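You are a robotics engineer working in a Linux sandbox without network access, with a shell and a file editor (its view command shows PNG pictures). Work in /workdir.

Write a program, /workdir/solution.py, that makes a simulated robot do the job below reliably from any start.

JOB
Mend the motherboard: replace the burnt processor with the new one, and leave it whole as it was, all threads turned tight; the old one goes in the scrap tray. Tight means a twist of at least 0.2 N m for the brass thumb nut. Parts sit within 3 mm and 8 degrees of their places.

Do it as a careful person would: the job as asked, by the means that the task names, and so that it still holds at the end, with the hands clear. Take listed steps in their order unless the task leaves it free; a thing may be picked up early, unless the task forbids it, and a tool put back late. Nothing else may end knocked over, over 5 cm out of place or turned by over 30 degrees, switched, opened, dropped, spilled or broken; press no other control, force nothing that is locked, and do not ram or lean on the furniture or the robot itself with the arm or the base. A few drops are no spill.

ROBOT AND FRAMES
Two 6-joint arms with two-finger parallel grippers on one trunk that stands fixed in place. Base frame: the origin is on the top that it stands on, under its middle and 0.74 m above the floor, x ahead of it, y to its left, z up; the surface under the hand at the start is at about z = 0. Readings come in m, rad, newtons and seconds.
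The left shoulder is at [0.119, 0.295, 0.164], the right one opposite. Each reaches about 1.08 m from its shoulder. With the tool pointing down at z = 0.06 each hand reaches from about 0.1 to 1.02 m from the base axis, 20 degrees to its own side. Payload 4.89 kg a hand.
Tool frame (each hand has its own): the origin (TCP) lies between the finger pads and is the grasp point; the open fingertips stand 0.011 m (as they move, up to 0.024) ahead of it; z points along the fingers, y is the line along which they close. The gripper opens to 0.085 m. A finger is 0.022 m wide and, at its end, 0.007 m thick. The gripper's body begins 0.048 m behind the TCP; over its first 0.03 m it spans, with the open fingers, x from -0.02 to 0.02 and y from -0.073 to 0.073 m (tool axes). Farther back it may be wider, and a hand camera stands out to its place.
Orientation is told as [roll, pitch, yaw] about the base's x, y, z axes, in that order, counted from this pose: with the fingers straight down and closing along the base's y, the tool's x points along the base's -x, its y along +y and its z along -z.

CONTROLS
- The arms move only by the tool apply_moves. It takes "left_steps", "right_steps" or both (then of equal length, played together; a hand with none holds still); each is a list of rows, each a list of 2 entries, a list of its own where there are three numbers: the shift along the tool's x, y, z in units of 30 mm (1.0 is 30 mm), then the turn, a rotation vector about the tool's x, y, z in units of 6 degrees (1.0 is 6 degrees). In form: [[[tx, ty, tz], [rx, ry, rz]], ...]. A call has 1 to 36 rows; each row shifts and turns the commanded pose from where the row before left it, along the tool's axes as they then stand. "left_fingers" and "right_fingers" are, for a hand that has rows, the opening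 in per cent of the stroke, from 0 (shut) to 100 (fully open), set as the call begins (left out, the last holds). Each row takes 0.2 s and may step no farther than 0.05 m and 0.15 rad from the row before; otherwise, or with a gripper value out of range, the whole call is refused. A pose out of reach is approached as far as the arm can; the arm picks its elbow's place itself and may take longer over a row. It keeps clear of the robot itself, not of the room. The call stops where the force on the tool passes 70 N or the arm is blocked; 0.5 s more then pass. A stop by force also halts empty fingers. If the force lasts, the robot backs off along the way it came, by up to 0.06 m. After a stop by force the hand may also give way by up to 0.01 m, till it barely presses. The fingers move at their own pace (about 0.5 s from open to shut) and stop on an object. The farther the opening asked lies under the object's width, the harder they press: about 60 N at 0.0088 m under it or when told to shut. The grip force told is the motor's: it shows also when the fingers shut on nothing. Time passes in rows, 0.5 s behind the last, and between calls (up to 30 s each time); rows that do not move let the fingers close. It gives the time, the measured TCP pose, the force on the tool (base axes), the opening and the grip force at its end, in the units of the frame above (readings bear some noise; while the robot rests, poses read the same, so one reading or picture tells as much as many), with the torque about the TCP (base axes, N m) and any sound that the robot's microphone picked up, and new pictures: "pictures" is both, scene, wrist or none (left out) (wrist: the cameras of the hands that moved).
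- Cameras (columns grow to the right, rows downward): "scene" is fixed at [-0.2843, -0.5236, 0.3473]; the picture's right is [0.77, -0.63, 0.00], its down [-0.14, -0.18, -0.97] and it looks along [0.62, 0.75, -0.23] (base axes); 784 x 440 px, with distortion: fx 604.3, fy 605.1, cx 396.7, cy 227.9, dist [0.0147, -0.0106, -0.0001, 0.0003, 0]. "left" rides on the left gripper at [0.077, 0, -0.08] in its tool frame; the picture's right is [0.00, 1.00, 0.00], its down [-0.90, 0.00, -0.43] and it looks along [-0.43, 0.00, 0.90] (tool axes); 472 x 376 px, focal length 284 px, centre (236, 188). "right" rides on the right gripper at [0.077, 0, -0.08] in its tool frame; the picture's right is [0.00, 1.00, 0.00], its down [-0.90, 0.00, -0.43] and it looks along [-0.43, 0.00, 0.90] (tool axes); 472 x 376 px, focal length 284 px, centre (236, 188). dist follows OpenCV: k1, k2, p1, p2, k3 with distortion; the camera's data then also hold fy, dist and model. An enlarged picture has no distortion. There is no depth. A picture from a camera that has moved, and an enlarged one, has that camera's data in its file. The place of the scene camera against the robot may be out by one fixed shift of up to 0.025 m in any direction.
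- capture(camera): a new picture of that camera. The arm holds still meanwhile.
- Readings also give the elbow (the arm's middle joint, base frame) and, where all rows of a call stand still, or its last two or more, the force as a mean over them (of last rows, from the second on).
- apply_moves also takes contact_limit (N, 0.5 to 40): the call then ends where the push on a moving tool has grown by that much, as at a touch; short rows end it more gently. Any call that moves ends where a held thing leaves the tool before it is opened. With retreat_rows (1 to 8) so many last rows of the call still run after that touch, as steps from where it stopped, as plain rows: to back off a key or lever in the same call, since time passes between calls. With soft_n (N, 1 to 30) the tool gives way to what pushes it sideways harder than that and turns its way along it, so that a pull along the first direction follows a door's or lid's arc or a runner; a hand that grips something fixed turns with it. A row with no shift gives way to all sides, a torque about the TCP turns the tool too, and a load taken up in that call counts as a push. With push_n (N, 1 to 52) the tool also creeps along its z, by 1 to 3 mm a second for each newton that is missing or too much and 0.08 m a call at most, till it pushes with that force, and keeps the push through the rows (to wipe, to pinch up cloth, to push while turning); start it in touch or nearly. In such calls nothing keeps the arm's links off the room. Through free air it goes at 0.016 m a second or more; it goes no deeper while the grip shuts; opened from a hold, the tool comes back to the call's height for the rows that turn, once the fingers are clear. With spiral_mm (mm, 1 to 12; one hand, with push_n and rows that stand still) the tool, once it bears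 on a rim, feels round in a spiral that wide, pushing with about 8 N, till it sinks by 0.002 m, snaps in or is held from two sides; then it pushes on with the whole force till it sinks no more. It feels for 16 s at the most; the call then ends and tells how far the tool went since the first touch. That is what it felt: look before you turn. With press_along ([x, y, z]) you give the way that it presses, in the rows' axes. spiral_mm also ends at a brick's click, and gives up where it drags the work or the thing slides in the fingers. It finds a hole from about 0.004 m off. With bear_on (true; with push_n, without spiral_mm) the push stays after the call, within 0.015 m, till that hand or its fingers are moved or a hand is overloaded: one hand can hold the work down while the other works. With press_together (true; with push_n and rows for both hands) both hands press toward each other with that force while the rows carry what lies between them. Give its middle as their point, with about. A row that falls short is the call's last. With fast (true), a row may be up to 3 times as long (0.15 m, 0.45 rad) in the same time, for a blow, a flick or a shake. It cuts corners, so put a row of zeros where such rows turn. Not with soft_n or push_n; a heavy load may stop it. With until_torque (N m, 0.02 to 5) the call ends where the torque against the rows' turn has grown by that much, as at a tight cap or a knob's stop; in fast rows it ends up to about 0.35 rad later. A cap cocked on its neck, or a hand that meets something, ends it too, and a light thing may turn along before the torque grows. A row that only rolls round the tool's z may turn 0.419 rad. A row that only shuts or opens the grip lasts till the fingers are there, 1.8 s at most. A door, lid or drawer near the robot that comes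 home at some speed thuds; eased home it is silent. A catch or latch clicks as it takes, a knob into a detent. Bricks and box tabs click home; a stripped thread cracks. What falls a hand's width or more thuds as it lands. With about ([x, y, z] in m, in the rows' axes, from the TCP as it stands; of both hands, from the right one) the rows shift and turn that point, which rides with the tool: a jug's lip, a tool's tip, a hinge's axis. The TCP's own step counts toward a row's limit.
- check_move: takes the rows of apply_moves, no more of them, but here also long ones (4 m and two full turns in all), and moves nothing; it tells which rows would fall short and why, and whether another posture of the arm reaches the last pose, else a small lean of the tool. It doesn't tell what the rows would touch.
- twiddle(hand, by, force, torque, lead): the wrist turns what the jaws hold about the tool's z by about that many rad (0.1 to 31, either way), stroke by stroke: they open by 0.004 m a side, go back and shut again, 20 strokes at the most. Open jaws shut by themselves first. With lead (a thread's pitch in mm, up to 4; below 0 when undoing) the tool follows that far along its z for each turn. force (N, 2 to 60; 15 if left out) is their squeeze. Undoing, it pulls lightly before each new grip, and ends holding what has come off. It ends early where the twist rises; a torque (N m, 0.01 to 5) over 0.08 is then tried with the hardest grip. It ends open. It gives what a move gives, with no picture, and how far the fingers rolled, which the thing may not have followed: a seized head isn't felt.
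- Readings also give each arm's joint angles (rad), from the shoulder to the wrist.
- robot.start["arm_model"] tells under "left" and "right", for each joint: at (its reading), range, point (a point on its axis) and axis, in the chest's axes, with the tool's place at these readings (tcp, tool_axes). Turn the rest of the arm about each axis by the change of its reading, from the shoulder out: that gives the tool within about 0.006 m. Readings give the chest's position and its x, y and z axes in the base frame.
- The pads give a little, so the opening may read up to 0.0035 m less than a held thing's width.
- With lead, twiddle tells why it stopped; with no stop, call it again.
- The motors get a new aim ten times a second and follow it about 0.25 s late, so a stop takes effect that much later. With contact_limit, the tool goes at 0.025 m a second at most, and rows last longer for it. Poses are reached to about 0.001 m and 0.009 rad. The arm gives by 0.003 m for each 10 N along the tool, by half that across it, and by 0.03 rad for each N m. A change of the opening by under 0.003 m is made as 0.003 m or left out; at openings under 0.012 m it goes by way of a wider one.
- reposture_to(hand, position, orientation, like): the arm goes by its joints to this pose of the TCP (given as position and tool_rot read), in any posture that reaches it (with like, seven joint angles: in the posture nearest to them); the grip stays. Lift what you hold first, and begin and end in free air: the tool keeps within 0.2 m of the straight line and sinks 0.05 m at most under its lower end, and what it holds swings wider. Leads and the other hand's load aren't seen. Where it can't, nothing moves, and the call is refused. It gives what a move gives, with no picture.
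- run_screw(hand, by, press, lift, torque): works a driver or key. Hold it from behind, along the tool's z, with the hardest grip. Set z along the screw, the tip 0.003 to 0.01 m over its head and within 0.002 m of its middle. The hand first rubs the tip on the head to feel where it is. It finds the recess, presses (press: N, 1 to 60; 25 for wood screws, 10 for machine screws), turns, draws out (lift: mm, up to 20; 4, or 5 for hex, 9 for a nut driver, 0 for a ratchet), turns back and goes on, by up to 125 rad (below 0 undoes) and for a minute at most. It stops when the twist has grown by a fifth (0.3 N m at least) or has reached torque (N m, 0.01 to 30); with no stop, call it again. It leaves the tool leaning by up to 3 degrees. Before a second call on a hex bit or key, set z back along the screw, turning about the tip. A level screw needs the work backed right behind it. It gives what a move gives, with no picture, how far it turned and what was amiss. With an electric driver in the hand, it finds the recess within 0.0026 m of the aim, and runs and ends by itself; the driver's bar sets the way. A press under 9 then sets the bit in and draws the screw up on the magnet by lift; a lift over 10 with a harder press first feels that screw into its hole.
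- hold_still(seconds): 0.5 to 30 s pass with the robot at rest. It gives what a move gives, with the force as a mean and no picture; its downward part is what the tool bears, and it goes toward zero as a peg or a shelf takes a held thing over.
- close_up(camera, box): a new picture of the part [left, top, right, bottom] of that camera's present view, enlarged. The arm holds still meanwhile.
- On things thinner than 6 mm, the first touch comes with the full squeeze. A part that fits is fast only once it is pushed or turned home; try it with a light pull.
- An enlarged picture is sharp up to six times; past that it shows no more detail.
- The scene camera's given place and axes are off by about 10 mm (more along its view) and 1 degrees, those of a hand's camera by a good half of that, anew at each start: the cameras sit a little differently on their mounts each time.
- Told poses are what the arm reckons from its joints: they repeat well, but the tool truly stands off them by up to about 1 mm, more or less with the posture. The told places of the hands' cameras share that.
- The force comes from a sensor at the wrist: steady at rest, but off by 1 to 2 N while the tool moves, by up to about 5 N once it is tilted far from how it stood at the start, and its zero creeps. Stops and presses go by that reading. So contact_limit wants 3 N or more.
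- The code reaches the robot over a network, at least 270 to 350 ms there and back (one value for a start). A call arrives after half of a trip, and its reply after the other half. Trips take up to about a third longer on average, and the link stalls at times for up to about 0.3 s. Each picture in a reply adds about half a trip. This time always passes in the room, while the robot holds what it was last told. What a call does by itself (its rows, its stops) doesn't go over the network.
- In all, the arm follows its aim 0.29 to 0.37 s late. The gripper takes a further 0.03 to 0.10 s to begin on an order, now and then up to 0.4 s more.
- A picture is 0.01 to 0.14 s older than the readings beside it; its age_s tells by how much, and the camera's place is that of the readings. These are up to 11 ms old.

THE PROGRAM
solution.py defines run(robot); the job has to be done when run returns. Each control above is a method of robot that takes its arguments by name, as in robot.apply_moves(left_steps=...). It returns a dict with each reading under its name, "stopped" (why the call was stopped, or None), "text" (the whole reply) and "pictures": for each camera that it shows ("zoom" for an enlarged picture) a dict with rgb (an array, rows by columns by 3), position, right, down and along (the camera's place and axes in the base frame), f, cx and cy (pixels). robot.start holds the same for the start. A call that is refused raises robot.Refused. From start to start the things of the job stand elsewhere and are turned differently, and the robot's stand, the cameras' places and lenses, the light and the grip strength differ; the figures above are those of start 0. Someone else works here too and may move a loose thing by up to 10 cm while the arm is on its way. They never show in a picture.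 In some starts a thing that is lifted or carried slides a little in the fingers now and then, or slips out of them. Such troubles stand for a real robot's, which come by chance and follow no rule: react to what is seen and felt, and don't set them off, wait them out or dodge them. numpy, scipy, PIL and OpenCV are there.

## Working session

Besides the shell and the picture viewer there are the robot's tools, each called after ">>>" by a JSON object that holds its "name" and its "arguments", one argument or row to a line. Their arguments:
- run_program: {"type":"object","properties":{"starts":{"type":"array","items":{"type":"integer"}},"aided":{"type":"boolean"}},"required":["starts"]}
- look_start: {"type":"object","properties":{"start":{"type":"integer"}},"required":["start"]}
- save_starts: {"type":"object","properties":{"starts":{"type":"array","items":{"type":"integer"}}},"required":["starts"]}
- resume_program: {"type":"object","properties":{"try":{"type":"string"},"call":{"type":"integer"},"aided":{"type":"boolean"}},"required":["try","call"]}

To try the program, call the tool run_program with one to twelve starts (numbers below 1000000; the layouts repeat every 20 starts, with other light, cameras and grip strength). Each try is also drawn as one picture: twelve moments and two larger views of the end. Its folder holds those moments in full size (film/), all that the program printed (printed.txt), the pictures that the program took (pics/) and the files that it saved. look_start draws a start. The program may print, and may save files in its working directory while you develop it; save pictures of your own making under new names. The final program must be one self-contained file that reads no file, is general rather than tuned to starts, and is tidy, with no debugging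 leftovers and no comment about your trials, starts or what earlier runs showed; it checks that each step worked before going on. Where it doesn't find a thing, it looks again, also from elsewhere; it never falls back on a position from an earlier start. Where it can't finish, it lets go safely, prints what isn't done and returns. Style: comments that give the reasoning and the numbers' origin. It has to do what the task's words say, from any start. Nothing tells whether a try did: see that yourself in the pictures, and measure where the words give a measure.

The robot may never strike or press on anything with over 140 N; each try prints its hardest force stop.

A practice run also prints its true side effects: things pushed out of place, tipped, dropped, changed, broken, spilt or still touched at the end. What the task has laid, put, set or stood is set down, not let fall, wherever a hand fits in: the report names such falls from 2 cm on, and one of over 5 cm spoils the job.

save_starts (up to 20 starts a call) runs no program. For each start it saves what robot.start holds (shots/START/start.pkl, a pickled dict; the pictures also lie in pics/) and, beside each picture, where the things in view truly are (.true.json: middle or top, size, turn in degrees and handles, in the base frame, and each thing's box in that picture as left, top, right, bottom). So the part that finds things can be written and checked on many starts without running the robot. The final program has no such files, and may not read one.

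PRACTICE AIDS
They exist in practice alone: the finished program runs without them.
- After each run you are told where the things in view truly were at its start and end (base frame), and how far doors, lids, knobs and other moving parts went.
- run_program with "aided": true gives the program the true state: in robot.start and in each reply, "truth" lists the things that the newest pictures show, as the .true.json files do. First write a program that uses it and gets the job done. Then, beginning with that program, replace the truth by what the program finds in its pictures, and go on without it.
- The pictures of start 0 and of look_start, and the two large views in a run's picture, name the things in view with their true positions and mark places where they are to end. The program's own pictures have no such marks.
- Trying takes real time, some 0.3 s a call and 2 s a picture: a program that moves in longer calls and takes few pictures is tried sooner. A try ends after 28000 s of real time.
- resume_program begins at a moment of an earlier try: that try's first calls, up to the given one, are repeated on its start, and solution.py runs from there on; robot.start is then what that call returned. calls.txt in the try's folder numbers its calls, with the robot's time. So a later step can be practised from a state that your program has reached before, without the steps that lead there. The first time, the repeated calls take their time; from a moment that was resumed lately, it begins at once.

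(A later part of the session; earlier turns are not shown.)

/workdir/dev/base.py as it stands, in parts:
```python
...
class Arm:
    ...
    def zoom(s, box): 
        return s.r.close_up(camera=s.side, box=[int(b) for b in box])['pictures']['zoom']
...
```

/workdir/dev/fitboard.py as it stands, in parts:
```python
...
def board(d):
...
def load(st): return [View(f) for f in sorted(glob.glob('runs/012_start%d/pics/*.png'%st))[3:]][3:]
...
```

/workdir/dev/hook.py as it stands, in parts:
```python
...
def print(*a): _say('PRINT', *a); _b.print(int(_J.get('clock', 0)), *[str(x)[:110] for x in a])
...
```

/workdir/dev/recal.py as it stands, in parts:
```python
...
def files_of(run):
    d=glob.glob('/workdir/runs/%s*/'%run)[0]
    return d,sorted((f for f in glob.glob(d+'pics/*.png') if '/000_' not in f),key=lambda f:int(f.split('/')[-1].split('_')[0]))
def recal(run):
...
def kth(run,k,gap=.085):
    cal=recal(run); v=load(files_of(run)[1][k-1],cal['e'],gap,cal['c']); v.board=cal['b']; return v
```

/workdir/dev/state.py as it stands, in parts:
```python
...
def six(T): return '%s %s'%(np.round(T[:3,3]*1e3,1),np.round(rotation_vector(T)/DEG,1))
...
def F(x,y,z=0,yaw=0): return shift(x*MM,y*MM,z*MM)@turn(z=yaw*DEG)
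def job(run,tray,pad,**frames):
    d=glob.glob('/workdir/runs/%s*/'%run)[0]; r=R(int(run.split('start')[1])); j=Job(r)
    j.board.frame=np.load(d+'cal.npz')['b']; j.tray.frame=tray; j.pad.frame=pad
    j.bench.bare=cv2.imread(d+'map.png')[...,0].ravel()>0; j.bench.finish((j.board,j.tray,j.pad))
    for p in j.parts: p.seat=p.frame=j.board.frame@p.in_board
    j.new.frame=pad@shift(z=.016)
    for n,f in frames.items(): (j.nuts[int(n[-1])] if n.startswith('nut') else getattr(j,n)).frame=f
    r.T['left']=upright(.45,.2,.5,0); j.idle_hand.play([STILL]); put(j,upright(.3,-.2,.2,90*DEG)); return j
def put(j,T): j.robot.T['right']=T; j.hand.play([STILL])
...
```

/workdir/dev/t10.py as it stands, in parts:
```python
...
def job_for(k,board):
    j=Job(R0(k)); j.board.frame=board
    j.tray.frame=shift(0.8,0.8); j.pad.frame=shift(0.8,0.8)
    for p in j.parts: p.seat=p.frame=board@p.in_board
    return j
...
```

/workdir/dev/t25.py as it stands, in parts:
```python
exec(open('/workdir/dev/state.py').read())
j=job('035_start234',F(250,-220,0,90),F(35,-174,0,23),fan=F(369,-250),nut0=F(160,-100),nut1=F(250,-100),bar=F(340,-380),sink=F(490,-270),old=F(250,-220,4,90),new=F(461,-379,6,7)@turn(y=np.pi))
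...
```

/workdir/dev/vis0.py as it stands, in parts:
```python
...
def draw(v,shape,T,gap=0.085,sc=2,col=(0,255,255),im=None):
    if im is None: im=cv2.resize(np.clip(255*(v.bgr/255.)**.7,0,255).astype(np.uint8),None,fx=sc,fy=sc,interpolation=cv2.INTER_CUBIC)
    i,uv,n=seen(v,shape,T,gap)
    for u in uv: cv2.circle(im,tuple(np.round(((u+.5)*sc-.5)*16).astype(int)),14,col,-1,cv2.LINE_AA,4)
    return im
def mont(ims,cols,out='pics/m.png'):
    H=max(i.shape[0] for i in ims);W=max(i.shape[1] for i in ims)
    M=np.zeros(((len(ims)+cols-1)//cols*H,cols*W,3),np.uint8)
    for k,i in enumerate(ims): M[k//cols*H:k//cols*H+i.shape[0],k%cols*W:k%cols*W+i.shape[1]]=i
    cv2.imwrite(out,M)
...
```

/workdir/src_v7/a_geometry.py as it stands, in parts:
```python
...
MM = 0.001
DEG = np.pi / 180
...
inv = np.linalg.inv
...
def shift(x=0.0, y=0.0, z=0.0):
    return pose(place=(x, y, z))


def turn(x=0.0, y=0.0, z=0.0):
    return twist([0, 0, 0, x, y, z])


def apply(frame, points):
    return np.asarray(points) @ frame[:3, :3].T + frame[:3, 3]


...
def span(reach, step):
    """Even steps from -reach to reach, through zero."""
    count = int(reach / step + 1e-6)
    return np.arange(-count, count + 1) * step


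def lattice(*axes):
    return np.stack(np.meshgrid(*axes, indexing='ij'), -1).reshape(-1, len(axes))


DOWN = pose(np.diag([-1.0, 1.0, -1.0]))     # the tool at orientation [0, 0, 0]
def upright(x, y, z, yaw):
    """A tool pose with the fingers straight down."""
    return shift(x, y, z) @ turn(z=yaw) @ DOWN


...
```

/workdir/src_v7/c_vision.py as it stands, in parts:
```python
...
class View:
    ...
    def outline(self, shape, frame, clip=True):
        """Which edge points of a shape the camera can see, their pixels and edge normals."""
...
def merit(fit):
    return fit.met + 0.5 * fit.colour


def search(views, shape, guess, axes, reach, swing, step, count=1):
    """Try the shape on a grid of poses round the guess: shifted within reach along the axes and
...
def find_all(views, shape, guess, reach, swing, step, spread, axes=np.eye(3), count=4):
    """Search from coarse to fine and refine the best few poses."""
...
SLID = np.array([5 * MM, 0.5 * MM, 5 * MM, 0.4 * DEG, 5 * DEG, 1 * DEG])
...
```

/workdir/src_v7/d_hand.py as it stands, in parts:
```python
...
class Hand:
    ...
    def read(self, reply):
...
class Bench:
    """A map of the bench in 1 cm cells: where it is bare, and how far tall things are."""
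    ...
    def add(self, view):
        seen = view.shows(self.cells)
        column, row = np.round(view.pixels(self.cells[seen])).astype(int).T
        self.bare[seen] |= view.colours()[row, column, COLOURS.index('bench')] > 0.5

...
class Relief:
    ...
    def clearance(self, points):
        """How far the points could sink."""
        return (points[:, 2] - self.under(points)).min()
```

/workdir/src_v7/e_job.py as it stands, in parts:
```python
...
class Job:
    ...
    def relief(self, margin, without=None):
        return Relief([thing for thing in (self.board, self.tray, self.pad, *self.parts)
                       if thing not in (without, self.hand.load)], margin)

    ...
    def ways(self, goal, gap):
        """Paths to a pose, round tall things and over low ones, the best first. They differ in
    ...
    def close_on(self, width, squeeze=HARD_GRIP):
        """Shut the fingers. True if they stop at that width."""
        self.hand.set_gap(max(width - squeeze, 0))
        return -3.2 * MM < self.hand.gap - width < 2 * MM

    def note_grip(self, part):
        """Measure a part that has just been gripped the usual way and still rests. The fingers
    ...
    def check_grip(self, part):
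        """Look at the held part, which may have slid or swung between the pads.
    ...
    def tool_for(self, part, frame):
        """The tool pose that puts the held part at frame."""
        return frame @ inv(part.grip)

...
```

View /workdir/pics/m.png

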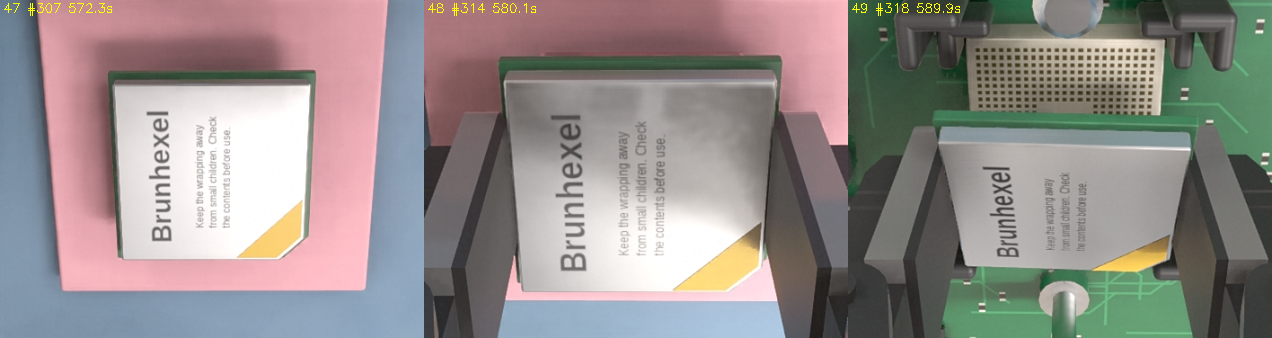

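```bash
cd /workdir && cat dev/lib.py; cat dev/hook.py; cat dev/mock.py
```

```text
import sys, glob, json, pickle, time
exec(''.join(open('/workdir/src/'+f).read() for f in ('a_geometry.py','b_shapes.py','c_vision.py')))
np.set_printoptions(precision=4,suppress=True,linewidth=170)
MOUNT=pose(np.array([[0,1,0],[-0.9026,0,-0.4305],[-0.4305,0,0.9026]]).T,[0.077,0,-0.08])
def load(path,fix=np.eye(4),gap=.085,bench=(-.22,-.14)):
    c=json.load(open(path.replace('.png','.json'))); c['rgb']=cv2.imread(path)[...,::-1]
    v=View(c,np.eye(4),gap,fix,np.array(bench)); v.tool=v.told@inv(MOUNT); v.raw=c['rgb']; v.name=path; return v
def draw(v,items,sc=1.0,text=''):
    im=cv2.resize(np.clip(255*(np.asarray(v.raw)[...,::-1]/255.)**.7,0,255).astype(np.uint8),None,fx=sc,fy=sc,interpolation=cv2.INTER_CUBIC)
    for shape,T in items:
        for u in v.outline(shape,T)[1]: cv2.circle(im,tuple(np.round(((u+.5)*sc-.5)*16).astype(int)),14,(0,255,255),-1,cv2.LINE_AA,4)
    cv2.putText(im,text,(3,13),0,.45,(255,255,255)); return im
def mont(ims,cols,out='/workdir/pics/m.png'):
    H=max(i.shape[0] for i in ims);W=max(i.shape[1] for i in ims)
    M=np.zeros(((len(ims)+cols-1)//cols*H,cols*W,3),np.uint8)
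    for k,i in enumerate(ims): M[k//cols*H:k//cols*H+i.shape[0],k%cols*W:k%cols*W+i.shape[1]]=i
    cv2.imwrite(out,M)
def six(T): return '%s %s'%(np.round(T[:3,3]*1e3,2),np.round(rotation_vector(T)/DEG,2))
import re
def pic(run,n):
    """the picture of call n in the log of a run, as a View with that run's calibration"""
    d=glob.glob('/workdir/runs/%s*/'%run)[0]; calls=[]; gap=.085
    for l in open(d+'log.txt'):
        m=re.search(r' gap ([\d.]+)',l)
        if m: gap=float(m[1])/1e3
        m=re.search(r'#(\d+) (capture|close_up)',l)
        if m: calls.append((int(m[1]),gap))
    files=sorted((f for f in glob.glob(d+'pics/*.png') if '/000_' not in f),key=lambda f:int(f.split('/')[-1].split('_')[0]))
    k=[c[0] for c in calls].index(n); cal=np.load(d+'cal.npz')
    v=load(files[k],cal['e'],calls[k][1],cal['c']); v.board=cal['b']
    try: v.truth=json.load(open(files[k].replace('.png','.true.json')))
    except Exception: v.truth=None
    return v


# ======== development hook
import time as _time, traceback as _tb, builtins as _b
np.set_printoptions(precision=2, suppress=True, linewidth=200)
_log = open('log.txt', 'w'); _J = {}
def _say(*a):
    _log.write('%6.1f ' % _J.get('clock', 0) + ' '.join(map(str, a)) + '\n'); _log.flush()
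def print(*a): _say('PRINT', *a); _b.print(int(_J.get('clock', 0)), *[str(x)[:110] for x in a])
def _six(T): return '%s%s' % (np.round(T[:3, 3] * 1e3, 1), np.round(rotation_vector(T) / DEG, 1))
class _Robot:
    def __init__(s, r): s.r = r; s.start = r.start; s.Refused = r.Refused; s.n = 0
    def __getattr__(s, name):
        def call(**kw):
            rep = getattr(s.r, name)(**kw); s.n += 1
            if name == 'check_move':
                if 'every row' not in rep['text']: _say('   check:', rep['text'][:130].replace('\n', ' '))
                return rep
            _J['clock'] = rep.get('clock', _J.get('clock', 0))
            if rep.get('pictures'): _J['truth'] = rep.get('truth'); _J['pic'] = s.n
            if 'right_position' not in rep:
                _say('   #%d' % s.n, name, kw.get('box', ''), '')
                return rep
            extra = [l for l in rep['text'].split('\n') if not l.startswith(('clock', 'left_', 'right_', 'chest', 'head pan')) and 'joints allow' not in l]
            opts = {k: (round(v, 1) if isinstance(v, float) else v) for k, v in kw.items() if 'steps' not in k and k not in ('camera', 'hand')}
            _say('   #%d' % s.n, name[:5], len(kw.get('right_steps', [])) or '', opts or '', np.array(rep['right_position']) * 1e3, np.round(np.degrees(rep['right_tool_rot']), 1), 'F', rep['right_wrist_force'], 'Mz', rep['right_moment'][2], 'gap %.1f' % (rep['right_finger_gap'] * 1e3), rep['right_grasp_force'], '>> ' + ' / '.join(extra)[:400] if extra else '')
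            return rep
        return call
def _truth(name):
    key = {'burnt processor': 'burnt', 'new processor': 'new', 'scrap tray': 'tray'}.get(name, name.split()[-1])
    return ' '.join('%s y%s t%s' % (np.round(np.array(t['centre']) * 1e3).astype(int), t['yaw'], t.get('tilt')) for t in (_J.get('truth') or []) if key in t['name'] and 'centre' in t)
_find = find
def find(views, shape, guess, *a, **k):
    t = _time.process_time(); fit = _find(views, shape, guess, *a, **k)
    _say('      find pic', _J.get('pic'), _six(fit.frame), 'col %.2f met %.2f t %.1f' % (fit.colour, fit.met, _time.process_time() - t))
    return fit
_anyhow = find_anyhow
def find_anyhow(views, shape, *a):
    t = _time.process_time()
    fits = _anyhow(views, shape, *a); fit = max(fits, key=merit)
    _J['any'] = 'pic %s best mid %s tilt %.0f col %.2f met %.2f t %.0f' % (_J.get('pic'), np.round(apply(fit.frame, shape.middle) * 1e3, 1), tilt_of(fit.frame) / DEG, fit.colour, fit.met, _time.process_time() - t)
    return fits
def _wrap(name):
    f = getattr(Job, name)
    def g(self, *a, **k):
        th = a[0] if a and isinstance(a[0], Thing) else None
        if name not in ('check_grip', 'note_grip', 'see', 'nut_height', 'suspects', 'misfit', 'travel', 'inspect'): _say(name.upper(), th.name if th else '')
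        before = getattr(th, 'grip', None)
        r = f(self, *a, **k)
        if name == 'see': _say('  SIGHT', th.name, r, _six(th.frame), 'T', _truth(th.name))
        if name == 'note_grip' and r: _say('  GRIP', th.name, _six(self.hand.tool @ th.grip), 'in tool', np.round(th.grip[:3, 3] * 1e3, 1), 'T', _truth(th.name))
        if name == 'check_grip': _say('  HELD', th.name, None if r is None else 'change ' + _six(inv(before) @ th.grip) + ' middle ' + _six(r @ shift(*th.shape.middle)), 'T', _truth(th.name))
        if name == 'nut_height': _say('  NUT', r and round(r * 1e3, 2), 'T', _truth(th.name))
        if name == 'inspect': _say('  INSPECT', th.name, r, 'at', np.round(a[1] * 1e3), _J.get('any'), 'took mid %s tilt %.0f' % (np.round(th.middle() * 1e3), tilt_of(th.frame) / DEG) if r else '', 'T', _truth(th.name))
        if name == 'suspects': _say('  SUSPECTS pic', _J.get('pic'), [np.round(p * 1e3).astype(int).tolist() for p in r], 'T', _truth(th.name))
        if name == 'misfit': _say('  MISFIT', th.name, round(r * 1e3, 2), _six(inv(th.seat) @ th.frame), 'T', _truth(th.name))
        if name == 'travel' and not r: _say('  PRINT no way to', _six(a[0] @ DOWN))
        if name == 'free_place': _say('  PLACE', _six(r))
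        if name == 'calibrate': _say('  CAL', _six(self.eye.mount_error), _six(self.board.frame)); np.savez('cal.npz', e=self.eye.mount_error, b=self.board.frame, c=self.eye.bench_chroma)
        if name == 'survey': cv2.imwrite('map.png', np.dstack([self.bench.bare.reshape(self.bench.form) * 255, np.clip(self.bench.clearance.reshape(self.bench.form) * 1000, 0, 255), (self.bench.clearance.reshape(self.bench.form) == 0) * 255]).astype(np.uint8))
        return r
    setattr(Job, name, g)
for _n in _WRAPPED if '_WRAPPED' in dir() else 'survey calibrate see locate pick note_grip check_grip set_down free_place take_off unscrew scrap offer push_home put_on nut_height set_right topple drag_out inspect suspects misfit travel screw_on twist_tight tighten withdraw'.split():
    if hasattr(Job, _n): _wrap(_n)
import pickle as _pk, os as _os
def _start_number(robot):
    for k in range(20):
        if np.allclose(_pk.load(open('/workdir/shots/%d/start.pkl' % k, 'rb'))['right_position'], robot.start['right_position'], atol=1e-3): return k
_run = run
def run(robot):
    try:
        _say(_os.getcwd(), _start_number(robot)); _J['start'] = _start_number(robot)
        (_dev if '_dev' in globals() else _run)(_Robot(robot))
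    except Exception: _say(_tb.format_exc()); _b.print(_tb.format_exc()[-600:])
# a dry run against a fake robot, to catch typos: true poses are taken as believed
import sys,pickle,os; os.chdir('/tmp'); src=open('/workdir/solution.py').read(); exec(src)
st=pickle.load(open('/workdir/shots/4/start.pkl','rb'))
class R:
    Refused=KeyError
    def __init__(s):
        s.start=st; s.rep=dict(st); s.T={k:pose(Rotation.from_euler('xyz',st[k+'_tool_rot']).as_matrix(),st[k+'_position'])@DOWN for k in ('left','right')}; s.t=0
    def apply_moves(s,**k):
        for side in ('left','right'):
            rows=k.get(side+'_steps',[]); assert len(rows)<=36
            for a,b in rows:
                a,b=np.array(a)*.03,np.array(b)*6*DEG; assert np.linalg.norm(a)<=.05 and (np.linalg.norm(b)<=.15 or not any(b[:2])),(a,b)
                y0=yaw_of(s.T[side]@DOWN); s.T[side]=s.T[side]@twist(np.r_[a,b]); s.t+=.2
            s.t+=.9*bool(rows)
            s.rep[side+'_position']=s.T[side][:3,3]; s.rep[side+'_tool_rot']=Rotation.from_matrix((s.T[side]@DOWN)[:3,:3]).as_euler('xyz')
            x,y=apply(s.T[side],[0,0,-.25])[:2]-[.06,-.42]
            if side=='right': s.rep['right_joint angles']=[0]*6+[wrap(np.arctan2(y,x)-.28-yaw_of(s.T[side]@DOWN))]
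            if side+'_fingers' in k: s.rep[side+'_finger_gap']=k[side+'_fingers']*.00085+getattr(s,'squeeze',0); s.squeeze=0
        return dict(s.rep,stopped=None,text='',clock=s.t)
    def twiddle(s,**k): return dict(s.rep,stopped=None,text='torque asked for',clock=s.t)
    def check_move(s,**k): return dict(text='every row is in reach')
    def capture(s,**k): return dict(pictures={'right':st['pictures']['right']},text='')
    def close_up(s,**k): return dict(pictures={'zoom':st['pictures']['right']},text='')
r=R()
def find(views,shape,guess,*a,**k): return Fit(guess,1,1)
def refine(views,shape,guess,*a,**k): return Fit(guess,1,1)
def as_seen(v,s,f): return s
def survey(self):
    self.board.frame=shift(.165,.05); self.tray.frame=shift(.25,-.22)@turn(z=np.pi/2); self.pad.frame=shift(.063,-.121)@turn(z=.15); self.eye.bench_chroma=np.zeros(2)
    c=self.bench.cells; self.bench.bare=(c[:,0]>-.06)&(c[:,0]<.68)&(np.abs(c[:,1]-.05)<.7)&~((c[:,0]>.36)&(np.abs(c[:,1]-.13)<.21))&(np.linalg.norm(c[:,:2]-[.06,-.42],axis=1)>.09)&(np.linalg.norm(c[:,:2],axis=1)>.05)
    self.bench.finish((self.board,self.tray,self.pad))
    for p in self.parts: p.seat=p.frame=self.board.frame@p.in_board
    self.new.frame=self.pad.frame@shift(z=.016)
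Job.survey=survey
_c=Job.close_on
def close_on(self,w,sq=HARD_GRIP): r.squeeze=min(sq,w); return _c(self,w,sq)
Job.close_on=close_on
_J['truth']=[dict(name='fan nut bar sink new burnt',centre=[0,0,0],yaw=0)]
class _Robot(_Robot):
    def __getattr__(s,n):
        f=super().__getattr__(n)
        def g(**k):
            t=_J['truth']; x=f(**k); _J['truth']=t; return x
        return g
_start_number=lambda r:int(sys.argv[1])
run(r); print('done',r.t)
```

```bash
cd /workdir && cat > dev/mkmap.py <<'E'
"""map.png and cal.npz of a run without a log"""
exec(open('/workdir/dev/recal.py').read())
run=sys.argv[1]; cal=recal(run); d,files=files_of(run); b=Bench()
for f in files:
    if 'zoom' in f: break
    b.add(load(f,cal['e'],.085,cal['c']))
cv2.imwrite(d+'map.png',np.dstack([b.bare.reshape(b.form)*255]*3).astype(np.uint8))
E
python3 dev/mkmap.py 040_start108
cat > dev/t31.py <<'E'
exec(open('/workdir/dev/recal.py').read())
r='040_start108'; j=job_for(8,recal(r)['b']); part=j.new
v=kth(r,48,.038); print(six(v.tool@DOWN))
part.frame=shift(.008,-.132,.016)@turn(z=23*DEG); j.hand.tool=v.tool; j.eye.close=lambda *a: v
print(j.note_grip(part),six(part.grip)); g=part.grip
v=kth(r,49,.038); j.hand.tool=v.tool; f=j.check_grip(part); print(six(v.tool@DOWN),six(f),six(inv(g)@part.grip))
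np.savez('/tmp/g108.npz',grip=part.grip,tool=v.tool)
mont([draw(v,[(part.shape,f)])],1)
E
python3 dev/t31.py; python3 - <<'E'
import glob,json,numpy as np
fs=sorted(glob.glob('/workdir/runs/040_start108/pics/*zoom.json'),key=lambda f:int(f.split('/')[-1].split('_')[0]))
for f in fs:
    c=json.load(open(f)); p=np.array(c['position']); a=np.array(c['along']); print(f.split('/')[-1][:3],np.round((p+a*(0-p[2])/a[2])[:2]*1e3),end='; ')
E
```

```text
[   8.48 -131.85   34.08] [ -0.44   0.16 112.97]
True [ 0.81 -0.17 18.2 ] [-127.55  126.72   -0.46]
[165.12  50.6   62.01] [-0.05 -0.06 90.43] [165.34  46.82  26.69] [-60.15   0.59  -1.46] [  0.03  -3.09 -17.1 ] [-60.51   0.61  -1.51]
049 [165.  88.]; 057 [165.  54.]; 070 [ 126. -120.]; 078 [164.  -3.]; 119 [165.   8.]; 132 [280. -93.]; 139 [164.  96.]; 177 [165. 108.]; 190 [ 339. -313.]; 194 [164.  84.]; 202 [165.  51.]; 212 [164.  78.]; 217 [195.  48.]; 221 [128.  65.]; 226 [166.  50.]; 230 [197.   6.]; 234 [130.  25.]; 242 [165.  52.]; 255 [ 440. -374.]; 259 [165.  76.]; 267 [166.  43.]; 281 [163.  85.]; 285 [192.  35.]; 289 [131.  51.]; 297 [165.  42.]; 310 [ 340. -450.]; 314 [ 250. -189.]; 318 [164.  67.]; 325 [165.  33.]; 331 [ 260. -220.]; 340 [ 251. -187.]; 344 [ 243. -220.]; 349 [   2. -121.]; 356 [  17. -153.]; 360 [165.  41.]; 
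```

View /workdir/pics/m.png

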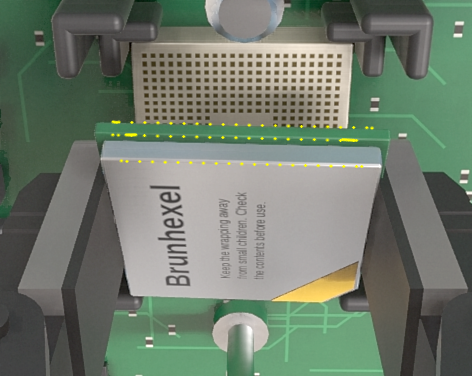

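```bash
cd /workdir && cat > dev/t31.py <<'E'
exec(open('/workdir/dev/recal.py').read())
r='040_start108'; j=job_for(8,recal(r)['b']); part=j.new
v=kth(r,48,.038)
part.frame=shift(.008,-.132,.016)@turn(z=23*DEG); j.hand.tool=v.tool; j.eye.close=lambda *a: v
j.note_grip(part); g=part.grip
v=kth(r,49,.038); tool=v.tool; exp=tool@g; axes=tool[:3,:3]; ims=[]
for name,shape,spread in (('learnt',part.gripped_shape,SLID),('plain',part.shape,SLID),('loose',part.shape,np.array([5*MM,1*MM,5*MM,3*DEG,5*DEG,3*DEG]))):
    fits=sorted(find_all([v],shape,exp,(15*MM,0,15*MM),(0,60*DEG,0),1.5*MM,spread,axes,count=8),key=merit,reverse=True)
    print(name)
    for f in fits:
        seen=v.outline(shape,f.frame)[0]
        print('  ',six(f.frame@shift(*shape.middle)),'col %.2f met %.2f merit %.2f worth %.2f'%(f.colour,f.met,merit(f),shape.worth[seen].sum()))
    ims+=[draw(v,[(shape,f.frame)]) for f in fits[:3]]
mont(ims,3)
E
python3 dev/t31.py; grep -h "HELD" runs/0*/log.txt | wc -l; grep -h "HELD" runs/0*/log.txt | python3 -c "
import sys,re
for l in sys.stdin:
    m=re.search(r'HELD (.*) change \[([^\]]*)\]\[([^\]]*)\]',l)
    if not m: print(l[:150].strip()); continue
    a=list(map(float,m[2].split())); b=list(map(float,m[3].split()))
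    if max(map(abs,a))>1.5 or max(map(abs,b))>2.5: print(' '.join(l.split())[:190])
"
```

```text
learnt
   [165.4   49.42  28.18] [-60.15   0.59  -1.46] col 0.67 met 0.87 merit 1.20 worth 0.32
   [165.14  52.43  49.05] [-22.96   0.05  -0.58] col 0.76 met 0.74 merit 1.12 worth 0.51
   [165.14  52.5   48.97] [-22.89   0.05  -0.57] col 0.76 met 0.73 merit 1.11 worth 0.51
   [165.39  49.76  28.29] [-58.36   0.2   -0.88] col 0.47 met 0.86 merit 1.09 worth 0.40
   [165.12  54.32  48.2 ] [-25.92   0.2   -1.25] col 0.80 met 0.64 merit 1.04 worth 0.50
   [165.32  43.87  44.88] [-58.17   0.57  -1.44] col 0.71 met 0.65 merit 1.01 worth 0.39
   [164.82  56.89  42.96] [-19.54   0.31  -1.39] col 0.81 met 0.57 merit 0.97 worth 0.50
   [165.69  56.45  46.35] [-27.25  -0.14  -0.52] col 0.78 met 0.47 merit 0.86 worth 0.46
plain
   [165.41  50.02  27.16] [-60.1    0.61  -1.48] col 0.67 met 0.91 merit 1.24 worth 0.42
   [165.13  51.15  49.61] [-20.45   0.25  -0.42] col 0.74 met 0.85 merit 1.22 worth 0.52
   [165.13  51.15  49.61] [-20.45   0.25  -0.42] col 0.74 met 0.85 merit 1.22 worth 0.52
   [165.4   49.69  28.39] [-58.4    0.16  -0.82] col 0.63 met 0.85 merit 1.16 worth 0.34
   [165.01  53.16  46.86] [-18.97   0.26  -1.35] col 0.78 met 0.75 merit 1.14 worth 0.50
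   [165.15  53.91  48.24] [-24.94   0.05  -0.86] col 0.79 met 0.66 merit 1.06 worth 0.50
   [165.45  55.34  46.75] [-25.3    0.23  -1.28] col 0.79 met 0.60 merit 1.00 worth 0.48
   [165.36  45.04  44.31] [-56.07   0.36  -1.12] col 0.24 met 0.38 merit 0.50 worth 0.52
loose
   [165.16  50.98  49.77] [-20.59   1.37  -0.05] col 0.75 met 0.89 merit 1.26 worth 0.52
   [165.16  50.98  49.77] [-20.59   1.37  -0.05] col 0.75 met 0.89 merit 1.26 worth 0.52
   [165.44  50.23  26.74] [-60.14   1.52  -0.16] col 0.67 met 0.89 merit 1.23 worth 0.31
   [165.56  49.59  28.55] [-58.44   0.72   0.19] col 0.63 met 0.85 merit 1.16 worth 0.30
   [165.39  52.92  47.11] [-19.29   1.63  -0.64] col 0.77 met 0.77 merit 1.15 worth 0.48
   [165.22  53.93  48.13] [-24.79   0.73  -0.99] col 0.79 met 0.66 merit 1.05 worth 0.50
   [165.53  55.53  46.51] [-25.22   0.64  -1.4 ] col 0.78 met 0.59 merit 0.98 worth 0.48
   [165.32  44.33  45.52] [-56.06   0.79  -1.12] col 0.23 met 0.38 merit 0.50 worth 0.52
505
98.3 HELD fan change [ 0.1 0.4 -5.4][ 0.5 -0.1 -0.3] middle [380.8 -89.2 58.6][ 0.2 -0.1 0.6] T [381 -89 61] y-90.0 t0
212.5 HELD first thumb nut change [-0.3 1.3 -5.5][ 1.7 -0. -0. ] middle [490.4 -78.1 50.3][ 1.6 -0.1 0.2] T [165 200 73] y-90.0 t0 [490 -79 53] y77.0 t0
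477.4 HELD burnt processor change [-0.1 2.2 -1.6][0.1 0. 0.2] middle [ 248.6 -121.3 55.5][-0.2 0. 90.7] T [ 250 -121 59] y1.0 t0
531.7 HELD new processor change [0.2 1.6 0.7][ 5.8 0. -0.2] middle [165.5 51.4 28.8][ 5.9 0.2 -0.2] T [165 50 29] y-89.0 t0
98.7 HELD fan change [-0. 0.6 -7.1][ 1.3 -0.1 -0.1] middle [ 380.4 -179.6 19.6][ 1.1 -0.1 -0. ] T [ 380 -180 20] y-90.0 t1
471.2   HELD new processor None T [165  50  63] y-90.0 t30
481.8 HELD new processor change [ 0.1 16.1 14.1][19.8 -0.1 -1.1] middle [ 480.3 -274.5 27.9][19.8 -0.2 -1. ] T [ 480 -290 32] y-90.0 t30
560.8 HELD heat sink change [ 0.2 -0. -2.6][0. 0. 0.1] middle [165.6 50.9 44.9][ 0.1 -0. 0. ] T [165 51 45] y-90.0 t0
220.5 HELD first thumb nut change [ 0.1 4.3 -2.1][2.9 0.1 0. ] middle [269.9 104. 17.1][2.9 0.2 0. ] T [165 0 73] y-90.0 t0 [270 101 20] y45.0 t0
598.7 HELD new processor change [ 0.2 0.8 -1.8][ 3.7 -0.1 -0.1] middle [ 230.7 -190.6 41.3][ 3.3 2.6 94.2] T [ 230 -190 42] y4.0 t4
284.7   HELD first thumb nut None T [165 100  73] y-90.0 t0 [ 350 -211   23] y-125.0 t90
486.0 HELD burnt processor change [-0.2 1.6 -1.1][ 0.1 -0.1 -0.4] middle [ 252.8 -319.6 21.8][ -9.3 9.2 -90.3] T [ 252 -319 23] y180.0 t12
605.1 HELD heat sink change [ 0.2 1. -4.5][ 1.4 -0. 0.1] middle [165.7 -49.4 58.2][1.5 0.1 0.1] T [165 -50 58] y-90.0 t0
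899.4 HELD second thumb nut change [ 0.2 2.1 -1.9][ 2.2 -0.1 -0. ] middle [165.6 2.4 77.1][ 2.1 -0.1 -0.1] T [165 0 79] y23.0 t0 [ 165 -100 73] y-134.0 t0
481.1 HELD burnt processor change [-0.5 1.9 -1.3][-0.1 -0. -0.1] middle [ 328.7 -497.2 12.8][ 0. -0.2 -0.2] T [ 329 -498 14] y-90.0 t0
586.3   HELD heat sink None T [ 470 -380   26] y136.0 t180
105.6 HELD new processor change [ 0.1 12.2 -14. ][-24.1 0.2 -0.2] middle [298.7 -56.1 33. ][-91.6 42.1 -36.2] T [307 -49 48] y-139.0 t74
606.5 HELD heat sink change [ 0.3 2.9 -7.2][ 3.5 0.1 -0.1] middle [165.6 51.9 56.3][3.6 0.2 0.2] T [166 50 56] y-90.0 t0
615.4 HELD heat sink change [-0.2 -3. 0.2][-3.9 -0.1 0.1] middle [165. 49.1 49.7][-3.6 -0.3 -0.1] T [165 49 49] y-90.0 t4
604.8 HELD new processor change [ 0.1 -0.5 4. ][-24.5 0.3 -0.2] middle [166. 50.8 50.5][-24.8 0.3 -0.3] T [166 50 51] y-90.0 t25
588.5 HELD clamp bar change [-0.5 -0.1 -1.6][-0.2 -0. -0. ] middle [163.9 50.1 107.5][-0.3 0. -0.1] T [164 51 106] y-90.0 t2
1604.4 HELD heat sink change [ -0. -10.1 -2.6][-28.7 -0.2 -0.4] middle [165.6 96.2 60.5][-28.6 0.1 -0.5] T [165 100 65] y-90.0 t0
1689.1 HELD heat sink change [ 0.2 -10.5 -1.5][-29.4 -0. -0.3] middle [164.9 96.1 61.5][-29.4 0.1 -0.2] T [164 100 65] y-90.0 t0
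1897.6 HELD heat sink change [ -0. -10.7 -8.5][-30.2 -0. -0.2] middle [164.8 95.9 54.2][-30.2 0.4 -0.6] T [164 100 58] y-90.0 t1
1983.4 HELD heat sink change [-0.1 -9.7 -3.8][-28.4 -0.2 -0.3] middle [165.8 96.8 59.6][-28.6 -0.3 -0.8] T [166 100 64] y-90.0 t0
2025.9 HELD heat sink change [ 0.1 -10.9 -1.6][-30. 0. -0.4] middle [165.8 95.8 60.7][-30.2 -0.1 -0.7] T [165 100 64] y-90.0 t0
2111.6   HELD heat sink None T [165 101  65] y-90.0 t0
2156.1 HELD heat sink change [ 0.2 -11.3 -1.8][-29.6 -0.2 -0.2] middle [165.2 96.2 61.3][-29.6 0.2 -0.5] T [165 100 64] y-90.0 t0
2419.8 HELD heat sink change [ 0.1 -18.9 5.1][-32. 0. -0.2] middle [165.6 88.1 67. ][-32.1 0. -0.4] T [165 100 61] y-90.0 t1
1217.1 HELD clamp bar change [-0.2 0.2 -1.6][-0. -0. -0.1] middle [164.1 -49.5 108.5][-0. -0. 0.1] T [165 -49 108] y-90.0 t180
847.5 HELD new processor change [ 0.3 -0.7 3.7][-19.5 0.1 -0.7] middle [164.6 51.1 50.3][-19.8 -0.1 -0.8] T [165 51 51] y-90.0 t20
958.1 HELD new processor change [-0.2 1.4 -1.6][ 1.5 -0.1 -0.1] middle [165. 51.7 45.9][ 1.5 -0.1 -0.3] T [165 51 47] y-90.0 t0
518.3 HELD heat sink change [ 0.3 0.3 -3.1][1. 0. 0.1] middle [165.2 -49.4 60. ][1.2 0. 0.1] T [165 -50 60] y-90.0 t0
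464.8 HELD new processor change [-0.2 0.5 3. ][-19.7 0.4 -0.3] middle [165.6 51.6 50.4][-19.4 0.6 -0.8] T [165 51 51] y-90.0 t18
1668.2 HELD fan change [ 0. 0.1 -5.9][-1.1 0.1 0.1] middle [167.8 49.5 99.9][-0.9 0. 0.1] T [167 50 100] y90.0 t1
518.5 HELD new processor change [ -0.6 -0.4 -21.7][-3.9 0. 0.1] middle [164.9 149.9 24.8][-3.9 0.2 0.1] T [166 154 56] y-89.0 t53
527.5 HELD new processor change [-0.1 1.8 -2.1][-8.6 0.2 -0.4] middle [165. 152.4 25. ][-8.3 0.2 -0.6] T [166 152 58] y-90.0 t49
530.2 HELD new processor change [ -0. 3.5 -19.4][-4.3 0.3 -0.4] middle [164.8 153.4 25.4][-12.6 0.6 -0.9] T [166 152 78] y-90.0 t49
1351.5 HELD fan change [ 0.2 0.3 -3.4][ 0.4 -0.2 -0.2] middle [164.6 151.4 101.2][ 0.3 -0.1 -0.1] T [165 151 102] y-90.0 t0
670.6 HELD new processor change [-0. -0.9 4. ][-21.3 0.3 -0.2] middle [164.9 50.9 49.9][-21.3 0.8 -0.3] T [165 50 50] y-89.0 t21
819.0 HELD new processor change [ 0.2 -6.7 -11.8][-23.9 -0. -0.1] middle [164.2 144.4 34.9][-23.9 -0.2 0.1] T [164 154 56] y-89.0 t53
```

```bash
cd /workdir && grep -l "HELD new processor change.*t\(18\|2[0-9]\|53\|30\)$" runs/0*/log.txt; for f in $(grep -l "HELD new processor change.* t\(18\|2[0-9]\|53\)" runs/0*/log.txt); do echo == $f; grep -B12 -m1 "HELD new processor change.* t\(18\|2[0-9]\|53\)" $f | grep "#\|GRIP\|HELD" | tr -s ' ' | cut -c1-200; done
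cat > dev/t32.py <<'E'
exec(open('/workdir/dev/state.py').read())
j=job('040_start108',F(250,-220,0,90),F(8,-132,0,23),fan=F(131,-120,0,90),nut0=F(280,-100),nut1=F(340,-315),bar=F(440,-380),sink=F(340,-455),old=F(250,-220,4,90))
part=j.new; T=upright(.0085,-.1318,.0341,113*DEG); put(j,T); j.close_on(part.width); part.grip=inv(T)@part.frame; j.hand.load=part
put(j,shift(z=.012)@T)
print(len(part.shape.skin))
goal=shift(z=.018)@j.tool_for(part,part.seat)
path=next(j.ways(goal,None)); dense=lattice(span(.02,.002),span(.02,.002),[0]); rel=j.relief(0)
for P in path:
    pts=apply(P@part.grip,dense)
    print(six(P@DOWN),'clear %.1f'%(rel.clearance(pts)*1e3),'to stud %.1f'%(np.linalg.norm(pts[:,:2]-apply(j.board.frame,[0,-.05,0])[:2],axis=1).min()*1e3))
E
python3 dev/t32.py
```

```text
runs/016_start10/log.txt
runs/017_start12/log.txt
runs/021_start21/log.txt
runs/028_start43/log.txt
runs/028_start57/log.txt
runs/035_start203/log.txt
runs/035_start217/log.txt
== runs/017_start12/log.txt
 590.3 #326 apply 2 {'right_fingers': 61.2} [ 65.6 -118.1 74.6] [ 0.1 0.1 81.4] F [0.1, -0.1, -0.2] Mz 0.01 gap 52.5 0.1 >> hardest press of base, trunk or arm so far: 106 N / stops so far: 1
 591.7 #327 apply 2 [ 66.4 -119.3 64.8] [ 0.1 0.1 81.4] F [0.1, -0.2, -0.1] Mz 0.01 gap 52.5 0.0 >> hardest press of base, trunk or arm so far: 106 N / stops so far: 1
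 594.1 #328 apply 7 {'contact_limit': 5} [ 66.1 -118.2 39.5] [ 0.2 -0.5 81.4] F [0.1, -0.2, -0.2] Mz 0.0 gap 52.5 0.0 >> hardest press of base, trunk or arm so far: 106 N / stops so far: 1
 595.5 #329 apply 1 {'right_fingers': 35.3} [ 66.1 -118.2 39.7] [ 0.2 -0.5 81.9] F [0.0, -0.3, -0.1] Mz 0.0 gap 40.0 49.7 >> hardest press of base, trunk or arm so far: 106 N / stops so far: 1
 595.5 #330 close_up [156, 186, 305, 305] 
 595.5 GRIP new processor [ 65.7 -118.3 16.2][-0. 0. -8.2] in tool [ 0.3 0.3 23.5] T [ 66 -118 19] y-98.0 t0
 598.0 #331 apply 4 [ 65.4 -118.4 51.4] [ 0.2 -0.5 81.9] F [-0.1, -0.2, -1.2] Mz -0.02 gap 40.0 49.9 >> hardest press of base, trunk or arm so far: 106 N / stops so far: 1
 604.8 #333 apply 27 [166.2 50.3 67.3] [ 0.2 -0.2 90. ] F [0.5, -0.3, -0.5] Mz 0.0 gap 40.0 50.0 >> hardest press of base, trunk or arm so far: 106 N / stops so far: 1
 604.8 #334 close_up [145, 175, 318, 313] 
 604.8 HELD new processor change [ 0.1 -0.5 4. ][-24.5 0.3 -0.2] middle [166. 50.8 50.5][-24.8 0.3 -0.3] T [166 50 51] y-90.0 t25
== runs/021_start21/log.txt
 834.0 #456 apply 2 {'right_fingers': 61.2} [ 88.6 -95.2 71. ] [ 0.1 0.2 72.1] F [0.0, 0.5, 0.3] Mz 0.01 gap 52.4 0.1 
 835.3 #457 apply 2 [ 88.6 -95.2 60.5] [-0.1 -0.2 72.2] F [-0.3, 0.0, 0.3] Mz -0.01 gap 52.4 0.0 
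 837.5 #458 apply 6 {'contact_limit': 5} [ 88.8 -96.1 36.4] [-0.1 -0.2 72.2] F [-0.2, 0.3, 0.7] Mz 0.0 gap 52.4 0.1 
 838.8 #459 apply 1 {'right_fingers': 35.3} [ 88.9 -96. 36.6] [ 0.4 -0.1 72.1] F [0.0, 0.4, 0.9] Mz 0.0 gap 40.0 38.8 
 838.8 #460 close_up [151, 188, 293, 301] 
 838.8 GRIP new processor [ 88.5 -95.4 16.3][ -0. 0. -18.] in tool [-0.4 0.4 20.4] T [ 89 -96 19] y-108.0 t0
 841.1 #461 apply 4 [ 88.5 -96.3 48.4] [ 0.4 0. 72.1] F [0.0, 0.6, -1.1] Mz 0.0 gap 40.0 39.0 
 847.5 #463 apply 26 [164.8 50.4 64.1] [ 0.1 0.2 90. ] F [-0.2, 0.5, 0.1] Mz 0.0 gap 40.0 39.1 
 847.5 #464 close_up [140, 177, 306, 309] 
 847.5 HELD new processor change [ 0.3 -0.7 3.7][-19.5 0.1 -0.7] middle [164.6 51.1 50.3][-19.8 -0.1 -0.8] T [165 51 51] y-90.0 t20
== runs/028_start43/log.txt
 450.3 #247 apply 2 {'right_fingers': 61.2} [ 67.3 -110.3 70.5] [ 0. 0. 87.1] F [0.9, -1.1, 0.1] Mz 0.0 gap 52.4 0.0 
 451.7 #248 apply 2 [ 67.8 -110.6 60.8] [ 0. 0. 87.1] F [0.5, -0.3, 0.2] Mz 0.0 gap 52.4 0.2 
 454.1 #249 apply 7 {'contact_limit': 5} [ 68.3 -110.3 35.8] [ 0. 0. 87.1] F [0.5, -0.5, 1.4] Mz 0.01 gap 52.4 0.1 
 455.6 #250 apply 1 {'right_fingers': 35.3} [ 68.3 -110.2 35.9] [ 0. 0. 87.1] F [0.2, -0.6, 1.0] Mz -0.01 gap 40.0 43.5 
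 455.6 #251 close_up [158, 186, 319, 315] 
 455.6 GRIP new processor [ 68.4 -111.1 16.1][ 0. -0. -2.8] in tool [ 0.9 -0.2 19.8] T [ 68 -111 19] y-93.0 t0
 458.0 #252 apply 4 [ 67.9 -110.6 47.8] [ 0. 0. 87.1] F [0.0, -0.6, -1.1] Mz -0.01 gap 40.0 44.3 
 464.8 #254 apply 27 [165.7 51. 64.4] [ 0.1 -0.2 89.4] F [0.6, -0.7, 0.2] Mz 0.0 gap 40.0 44.3 
 464.8 #255 close_up [144, 173, 332, 323] 
 464.8 HELD new processor change [-0.2 0.5 3. ][-19.7 0.4 -0.3] middle [165.6 51.6 50.4][-19.4 0.6 -0.8] T [165 51 51] y-90.0 t18
== runs/028_start57/log.txt
 505.2 #292 apply 2 {'right_fingers': 61.2} [107.6 -8.7 69.3] [ -0.1 -23.9 108.6] F [-0.7, -1.6, -0.6] Mz -0.07 gap 52.4 0.0 
 506.6 #293 apply 2 [106.2 -9.9 59.2] [ 0. -23.9 108.5] F [-0.3, -1.3, -0.3] Mz -0.05 gap 52.4 0.0 
 508.9 #294 apply 7 {'contact_limit': 5} [107.7 -8.7 33.5] [ 0. -23.8 109.1] F [-0.7, -1.7, -0.6] Mz -0.08 gap 52.4 0.0 
 510.4 #295 apply 1 {'right_fingers': 35.3} [107.8 -8.6 33.8] [ 0. -23.9 109.1] F [-0.7, -1.5, 0.2] Mz -0.07 gap 40.0 43.0 
 510.4 #296 close_up [170, 170, 327, 295] 
 510.4 GRIP new processor [104.1 0.7 16. ][-0.1 -0. 18.5] in tool [-1.9 0.4 20.3] T [105 0 19] y-71.0 t0
 512.8 #297 apply 4 [107.3 -8.6 45.5] [ 0. -23.8 109.1] F [-0.8, -1.5, -2.0] Mz -0.11 gap 40.0 42.9 
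 518.5 #299 apply 22 [166.2 140.1 61.4] [ 0.2 -24. 90.5] F [-0.3, -1.4, -0.8] Mz -0.02 gap 40.0 42.1 
 518.5 #300 close_up [159, 159, 342, 305] 
 518.5 HELD new processor change [ -0.6 -0.4 -21.7][-3.9 0. 0.1] middle [164.9 149.9 24.8][-3.9 0.2 0.1] T [166 154 56] y-89.0 t53
== runs/035_start203/log.txt
 656.5 #366 apply 2 {'right_fingers': 61.2} [ 67.5 -110. 71.1] [-0.2 -0.1 86.8] F [0.1, 0.5, -0.2] Mz 0.0 gap 52.5 0.0 
 657.8 #367 apply 2 [ 67.7 -110.7 60.9] [ 0.3 -0.2 86.8] F [0.1, 0.3, 0.2] Mz -0.01 gap 52.5 0.1 
 660.2 #368 apply 7 {'contact_limit': 5} [ 67.5 -110. 35.4] [-0.2 -0.1 87.3] F [0.0, 0.1, 0.2] Mz 0.01 gap 52.5 0.0 
 661.5 #369 apply 1 {'right_fingers': 35.3} [ 67.6 -109.9 35.6] [-0.2 -0.1 87.3] F [-0.2, 0.3, 0.5] Mz 0.01 gap 40.0 42.7 
 661.5 #370 close_up [150, 181, 303, 303] 
 661.5 GRIP new processor [ 67.6 -109.9 16. ][-0.1 0. -3.1] in tool [ 0.1 0. 19.6] T [ 68 -111 19] y-93.0 t0
 663.9 #371 apply 4 [ 67.5 -110.2 47.3] [-0.2 -0.1 87.3] F [0.0, 0.8, -0.9] Mz -0.03 gap 40.0 42.6 
 670.6 #373 apply 27 [165. 50.8 62.8] [ 0.2 -0.1 90.2] F [0.4, 0.4, -0.2] Mz -0.01 gap 40.0 42.5 
 670.6 #374 close_up [138, 170, 315, 311] 
 670.6 HELD new processor change [-0. -0.9 4. ][-21.3 0.3 -0.2] middle [164.9 50.9 49.9][-21.3 0.8 -0.3] T [165 50 50] y-89.0 t21
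== runs/035_start217/log.txt
 804.4 #434 apply 36 {'right_fingers': 61.2} [107.4 -8.4 80.9] [ 0. -24.3 108.4] F [0.7, 1.2, 0.5] Mz 0.05 gap 52.4 0.0 
 805.9 #435 apply 2 {'right_fingers': 61.2} [106.5 -9.4 69.5] [ 0.1 -23.8 108.9] F [0.9, 0.6, 0.6] Mz 0.07 gap 52.4 0.1 
 807.3 #436 apply 2 [107.3 -8.8 58.7] [ 0.1 -24.1 108.5] F [0.4, 1.0, 0.7] Mz 0.05 gap 52.4 0.2 
 809.5 #437 apply 6 {'contact_limit': 5} [107.5 -8.5 34.2] [ 0.1 -24.1 108.5] F [1.0, 1.3, 0.8] Mz 0.05 gap 52.4 0.1 
 810.8 #438 apply 1 {'right_fingers': 35.3} [107.6 -8.5 34.4] [ 0. -24.1 108.5] F [0.8, 1.4, 1.3] Mz 0.04 gap 40.0 46.2 
 810.8 #439 close_up [147, 175, 327, 318] 
 810.8 GRIP new processor [104.4 -0.4 16.3][-0.1 -0.1 18. ] in tool [-0.5 0.4 20.1] T [105 0 19] y-72.0 t0
 813.2 #440 apply 4 [107.6 -8.4 46.2] [ 0.1 -24.1 108.5] F [0.3, 0.5, -0.3] Mz -0.03 gap 40.0 45.6 
 819.0 #442 apply 22 [164.5 141.2 62.1] [ -0.1 -24.2 90.7] F [0.0, 0.5, 0.3] Mz 0.0 gap 40.0 45.6 
 819.0 #443 close_up [133, 159, 345, 328] 
 819.0 HELD new processor change [ 0.2 -6.7 -11.8][-23.9 -0. -0.1] middle [164.2 144.4 34.9][-23.9 -0.2 0.1] T [164 154 56] y-89.0 t53
20
[   8.5 -131.8   50.6] [  0.   0. 113.] clear 16.5 to stud 180.8
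[   8.5 -131.8   50.6] [  0.   0. 113.] clear 16.5 to stud 180.8
[   8.5 -131.8   50.6] [  0.   0. 113.] clear 16.5 to stud 180.8
[  24.7 -129.6   50.6] [  0.    0.  111.8] clear 16.5 to stud 166.3
[  40.8 -127.4   64.6] [  0.    0.  110.7] clear 30.5 to stud 152.4
[  57.  -125.3   64.6] [  0.    0.  109.5] clear 16.5 to stud 139.0
[  73.1 -123.1   64.6] [  0.    0.  108.4] clear 16.5 to stud 126.5
[  89.3 -120.9   64.6] [  0.    0.  107.2] clear 16.5 to stud 115.1
[ 105.4 -118.7   64.6] [  0.   0. 106.] clear 16.5 to stud 105.2
[ 121.6 -116.5   64.6] [  0.    0.  104.9] clear 16.5 to stud 97.1
[ 137.7 -114.4   64.6] [  0.    0.  103.7] clear 16.5 to stud 91.5
[ 153.9 -112.2   64.6] [  0.    0.  102.5] clear 16.5 to stud 88.7
[ 170.  -110.    64.6] [  0.    0.  101.4] clear 16.5 to stud 89.0
[ 170.  -110.    64.6] [  0.    0.  101.4] clear 16.5 to stud 89.0
[169.5 -92.2  64.6] [  0.    0.  100.1] clear 16.5 to stud 71.8
[169.  -74.4  46.6] [ 0.   0.  98.8] clear 16.5 to stud 54.3
[168.8 -65.5  58.4] [ 0.   0.  98.2] clear 31.3 to stud 45.6
[168.5 -56.6  70.3] [ 0.   0.  97.6] clear 33.6 to stud 36.8
[168.3 -47.7  83.7] [ 0.   0.  96.9] clear 35.6 to stud 28.0
[168.1 -38.8  97.2] [ 0.   0.  96.3] clear 49.1 to stud 19.1
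[167.8 -29.9 110.6] [ 0.   0.  95.7] clear 62.5 to stud 10.3
[167.6 -21.  124.1] [ 0.  0. 95.] clear 12.0 to stud 1.4
[167.1  -3.2 122.1] [ 0.   0.  93.8] clear 10.0 to stud 0.9
[166.9   5.7 108.6] [ 0.   0.  93.1] clear -3.5 to stud 0.8
[166.6  14.6  95.2] [ 0.   0.  92.5] clear -16.9 to stud 0.5
[166.4  23.5  84.9] [ 0.   0.  91.9] clear -27.2 to stud 3.3
[166.1  32.4  74.6] [ 0.   0.  91.2] clear 16.5 to stud 12.2
[165.6  50.2  74.6] [ 0.  0. 90.] clear 16.5 to stud 30.0
[165.6  50.2  74.6] [ 0.  0. 90.] clear 16.5 to stud 30.0
[165.6  50.2  62.1] [ 0.  0. 90.] clear 4.0 to stud 30.0
```

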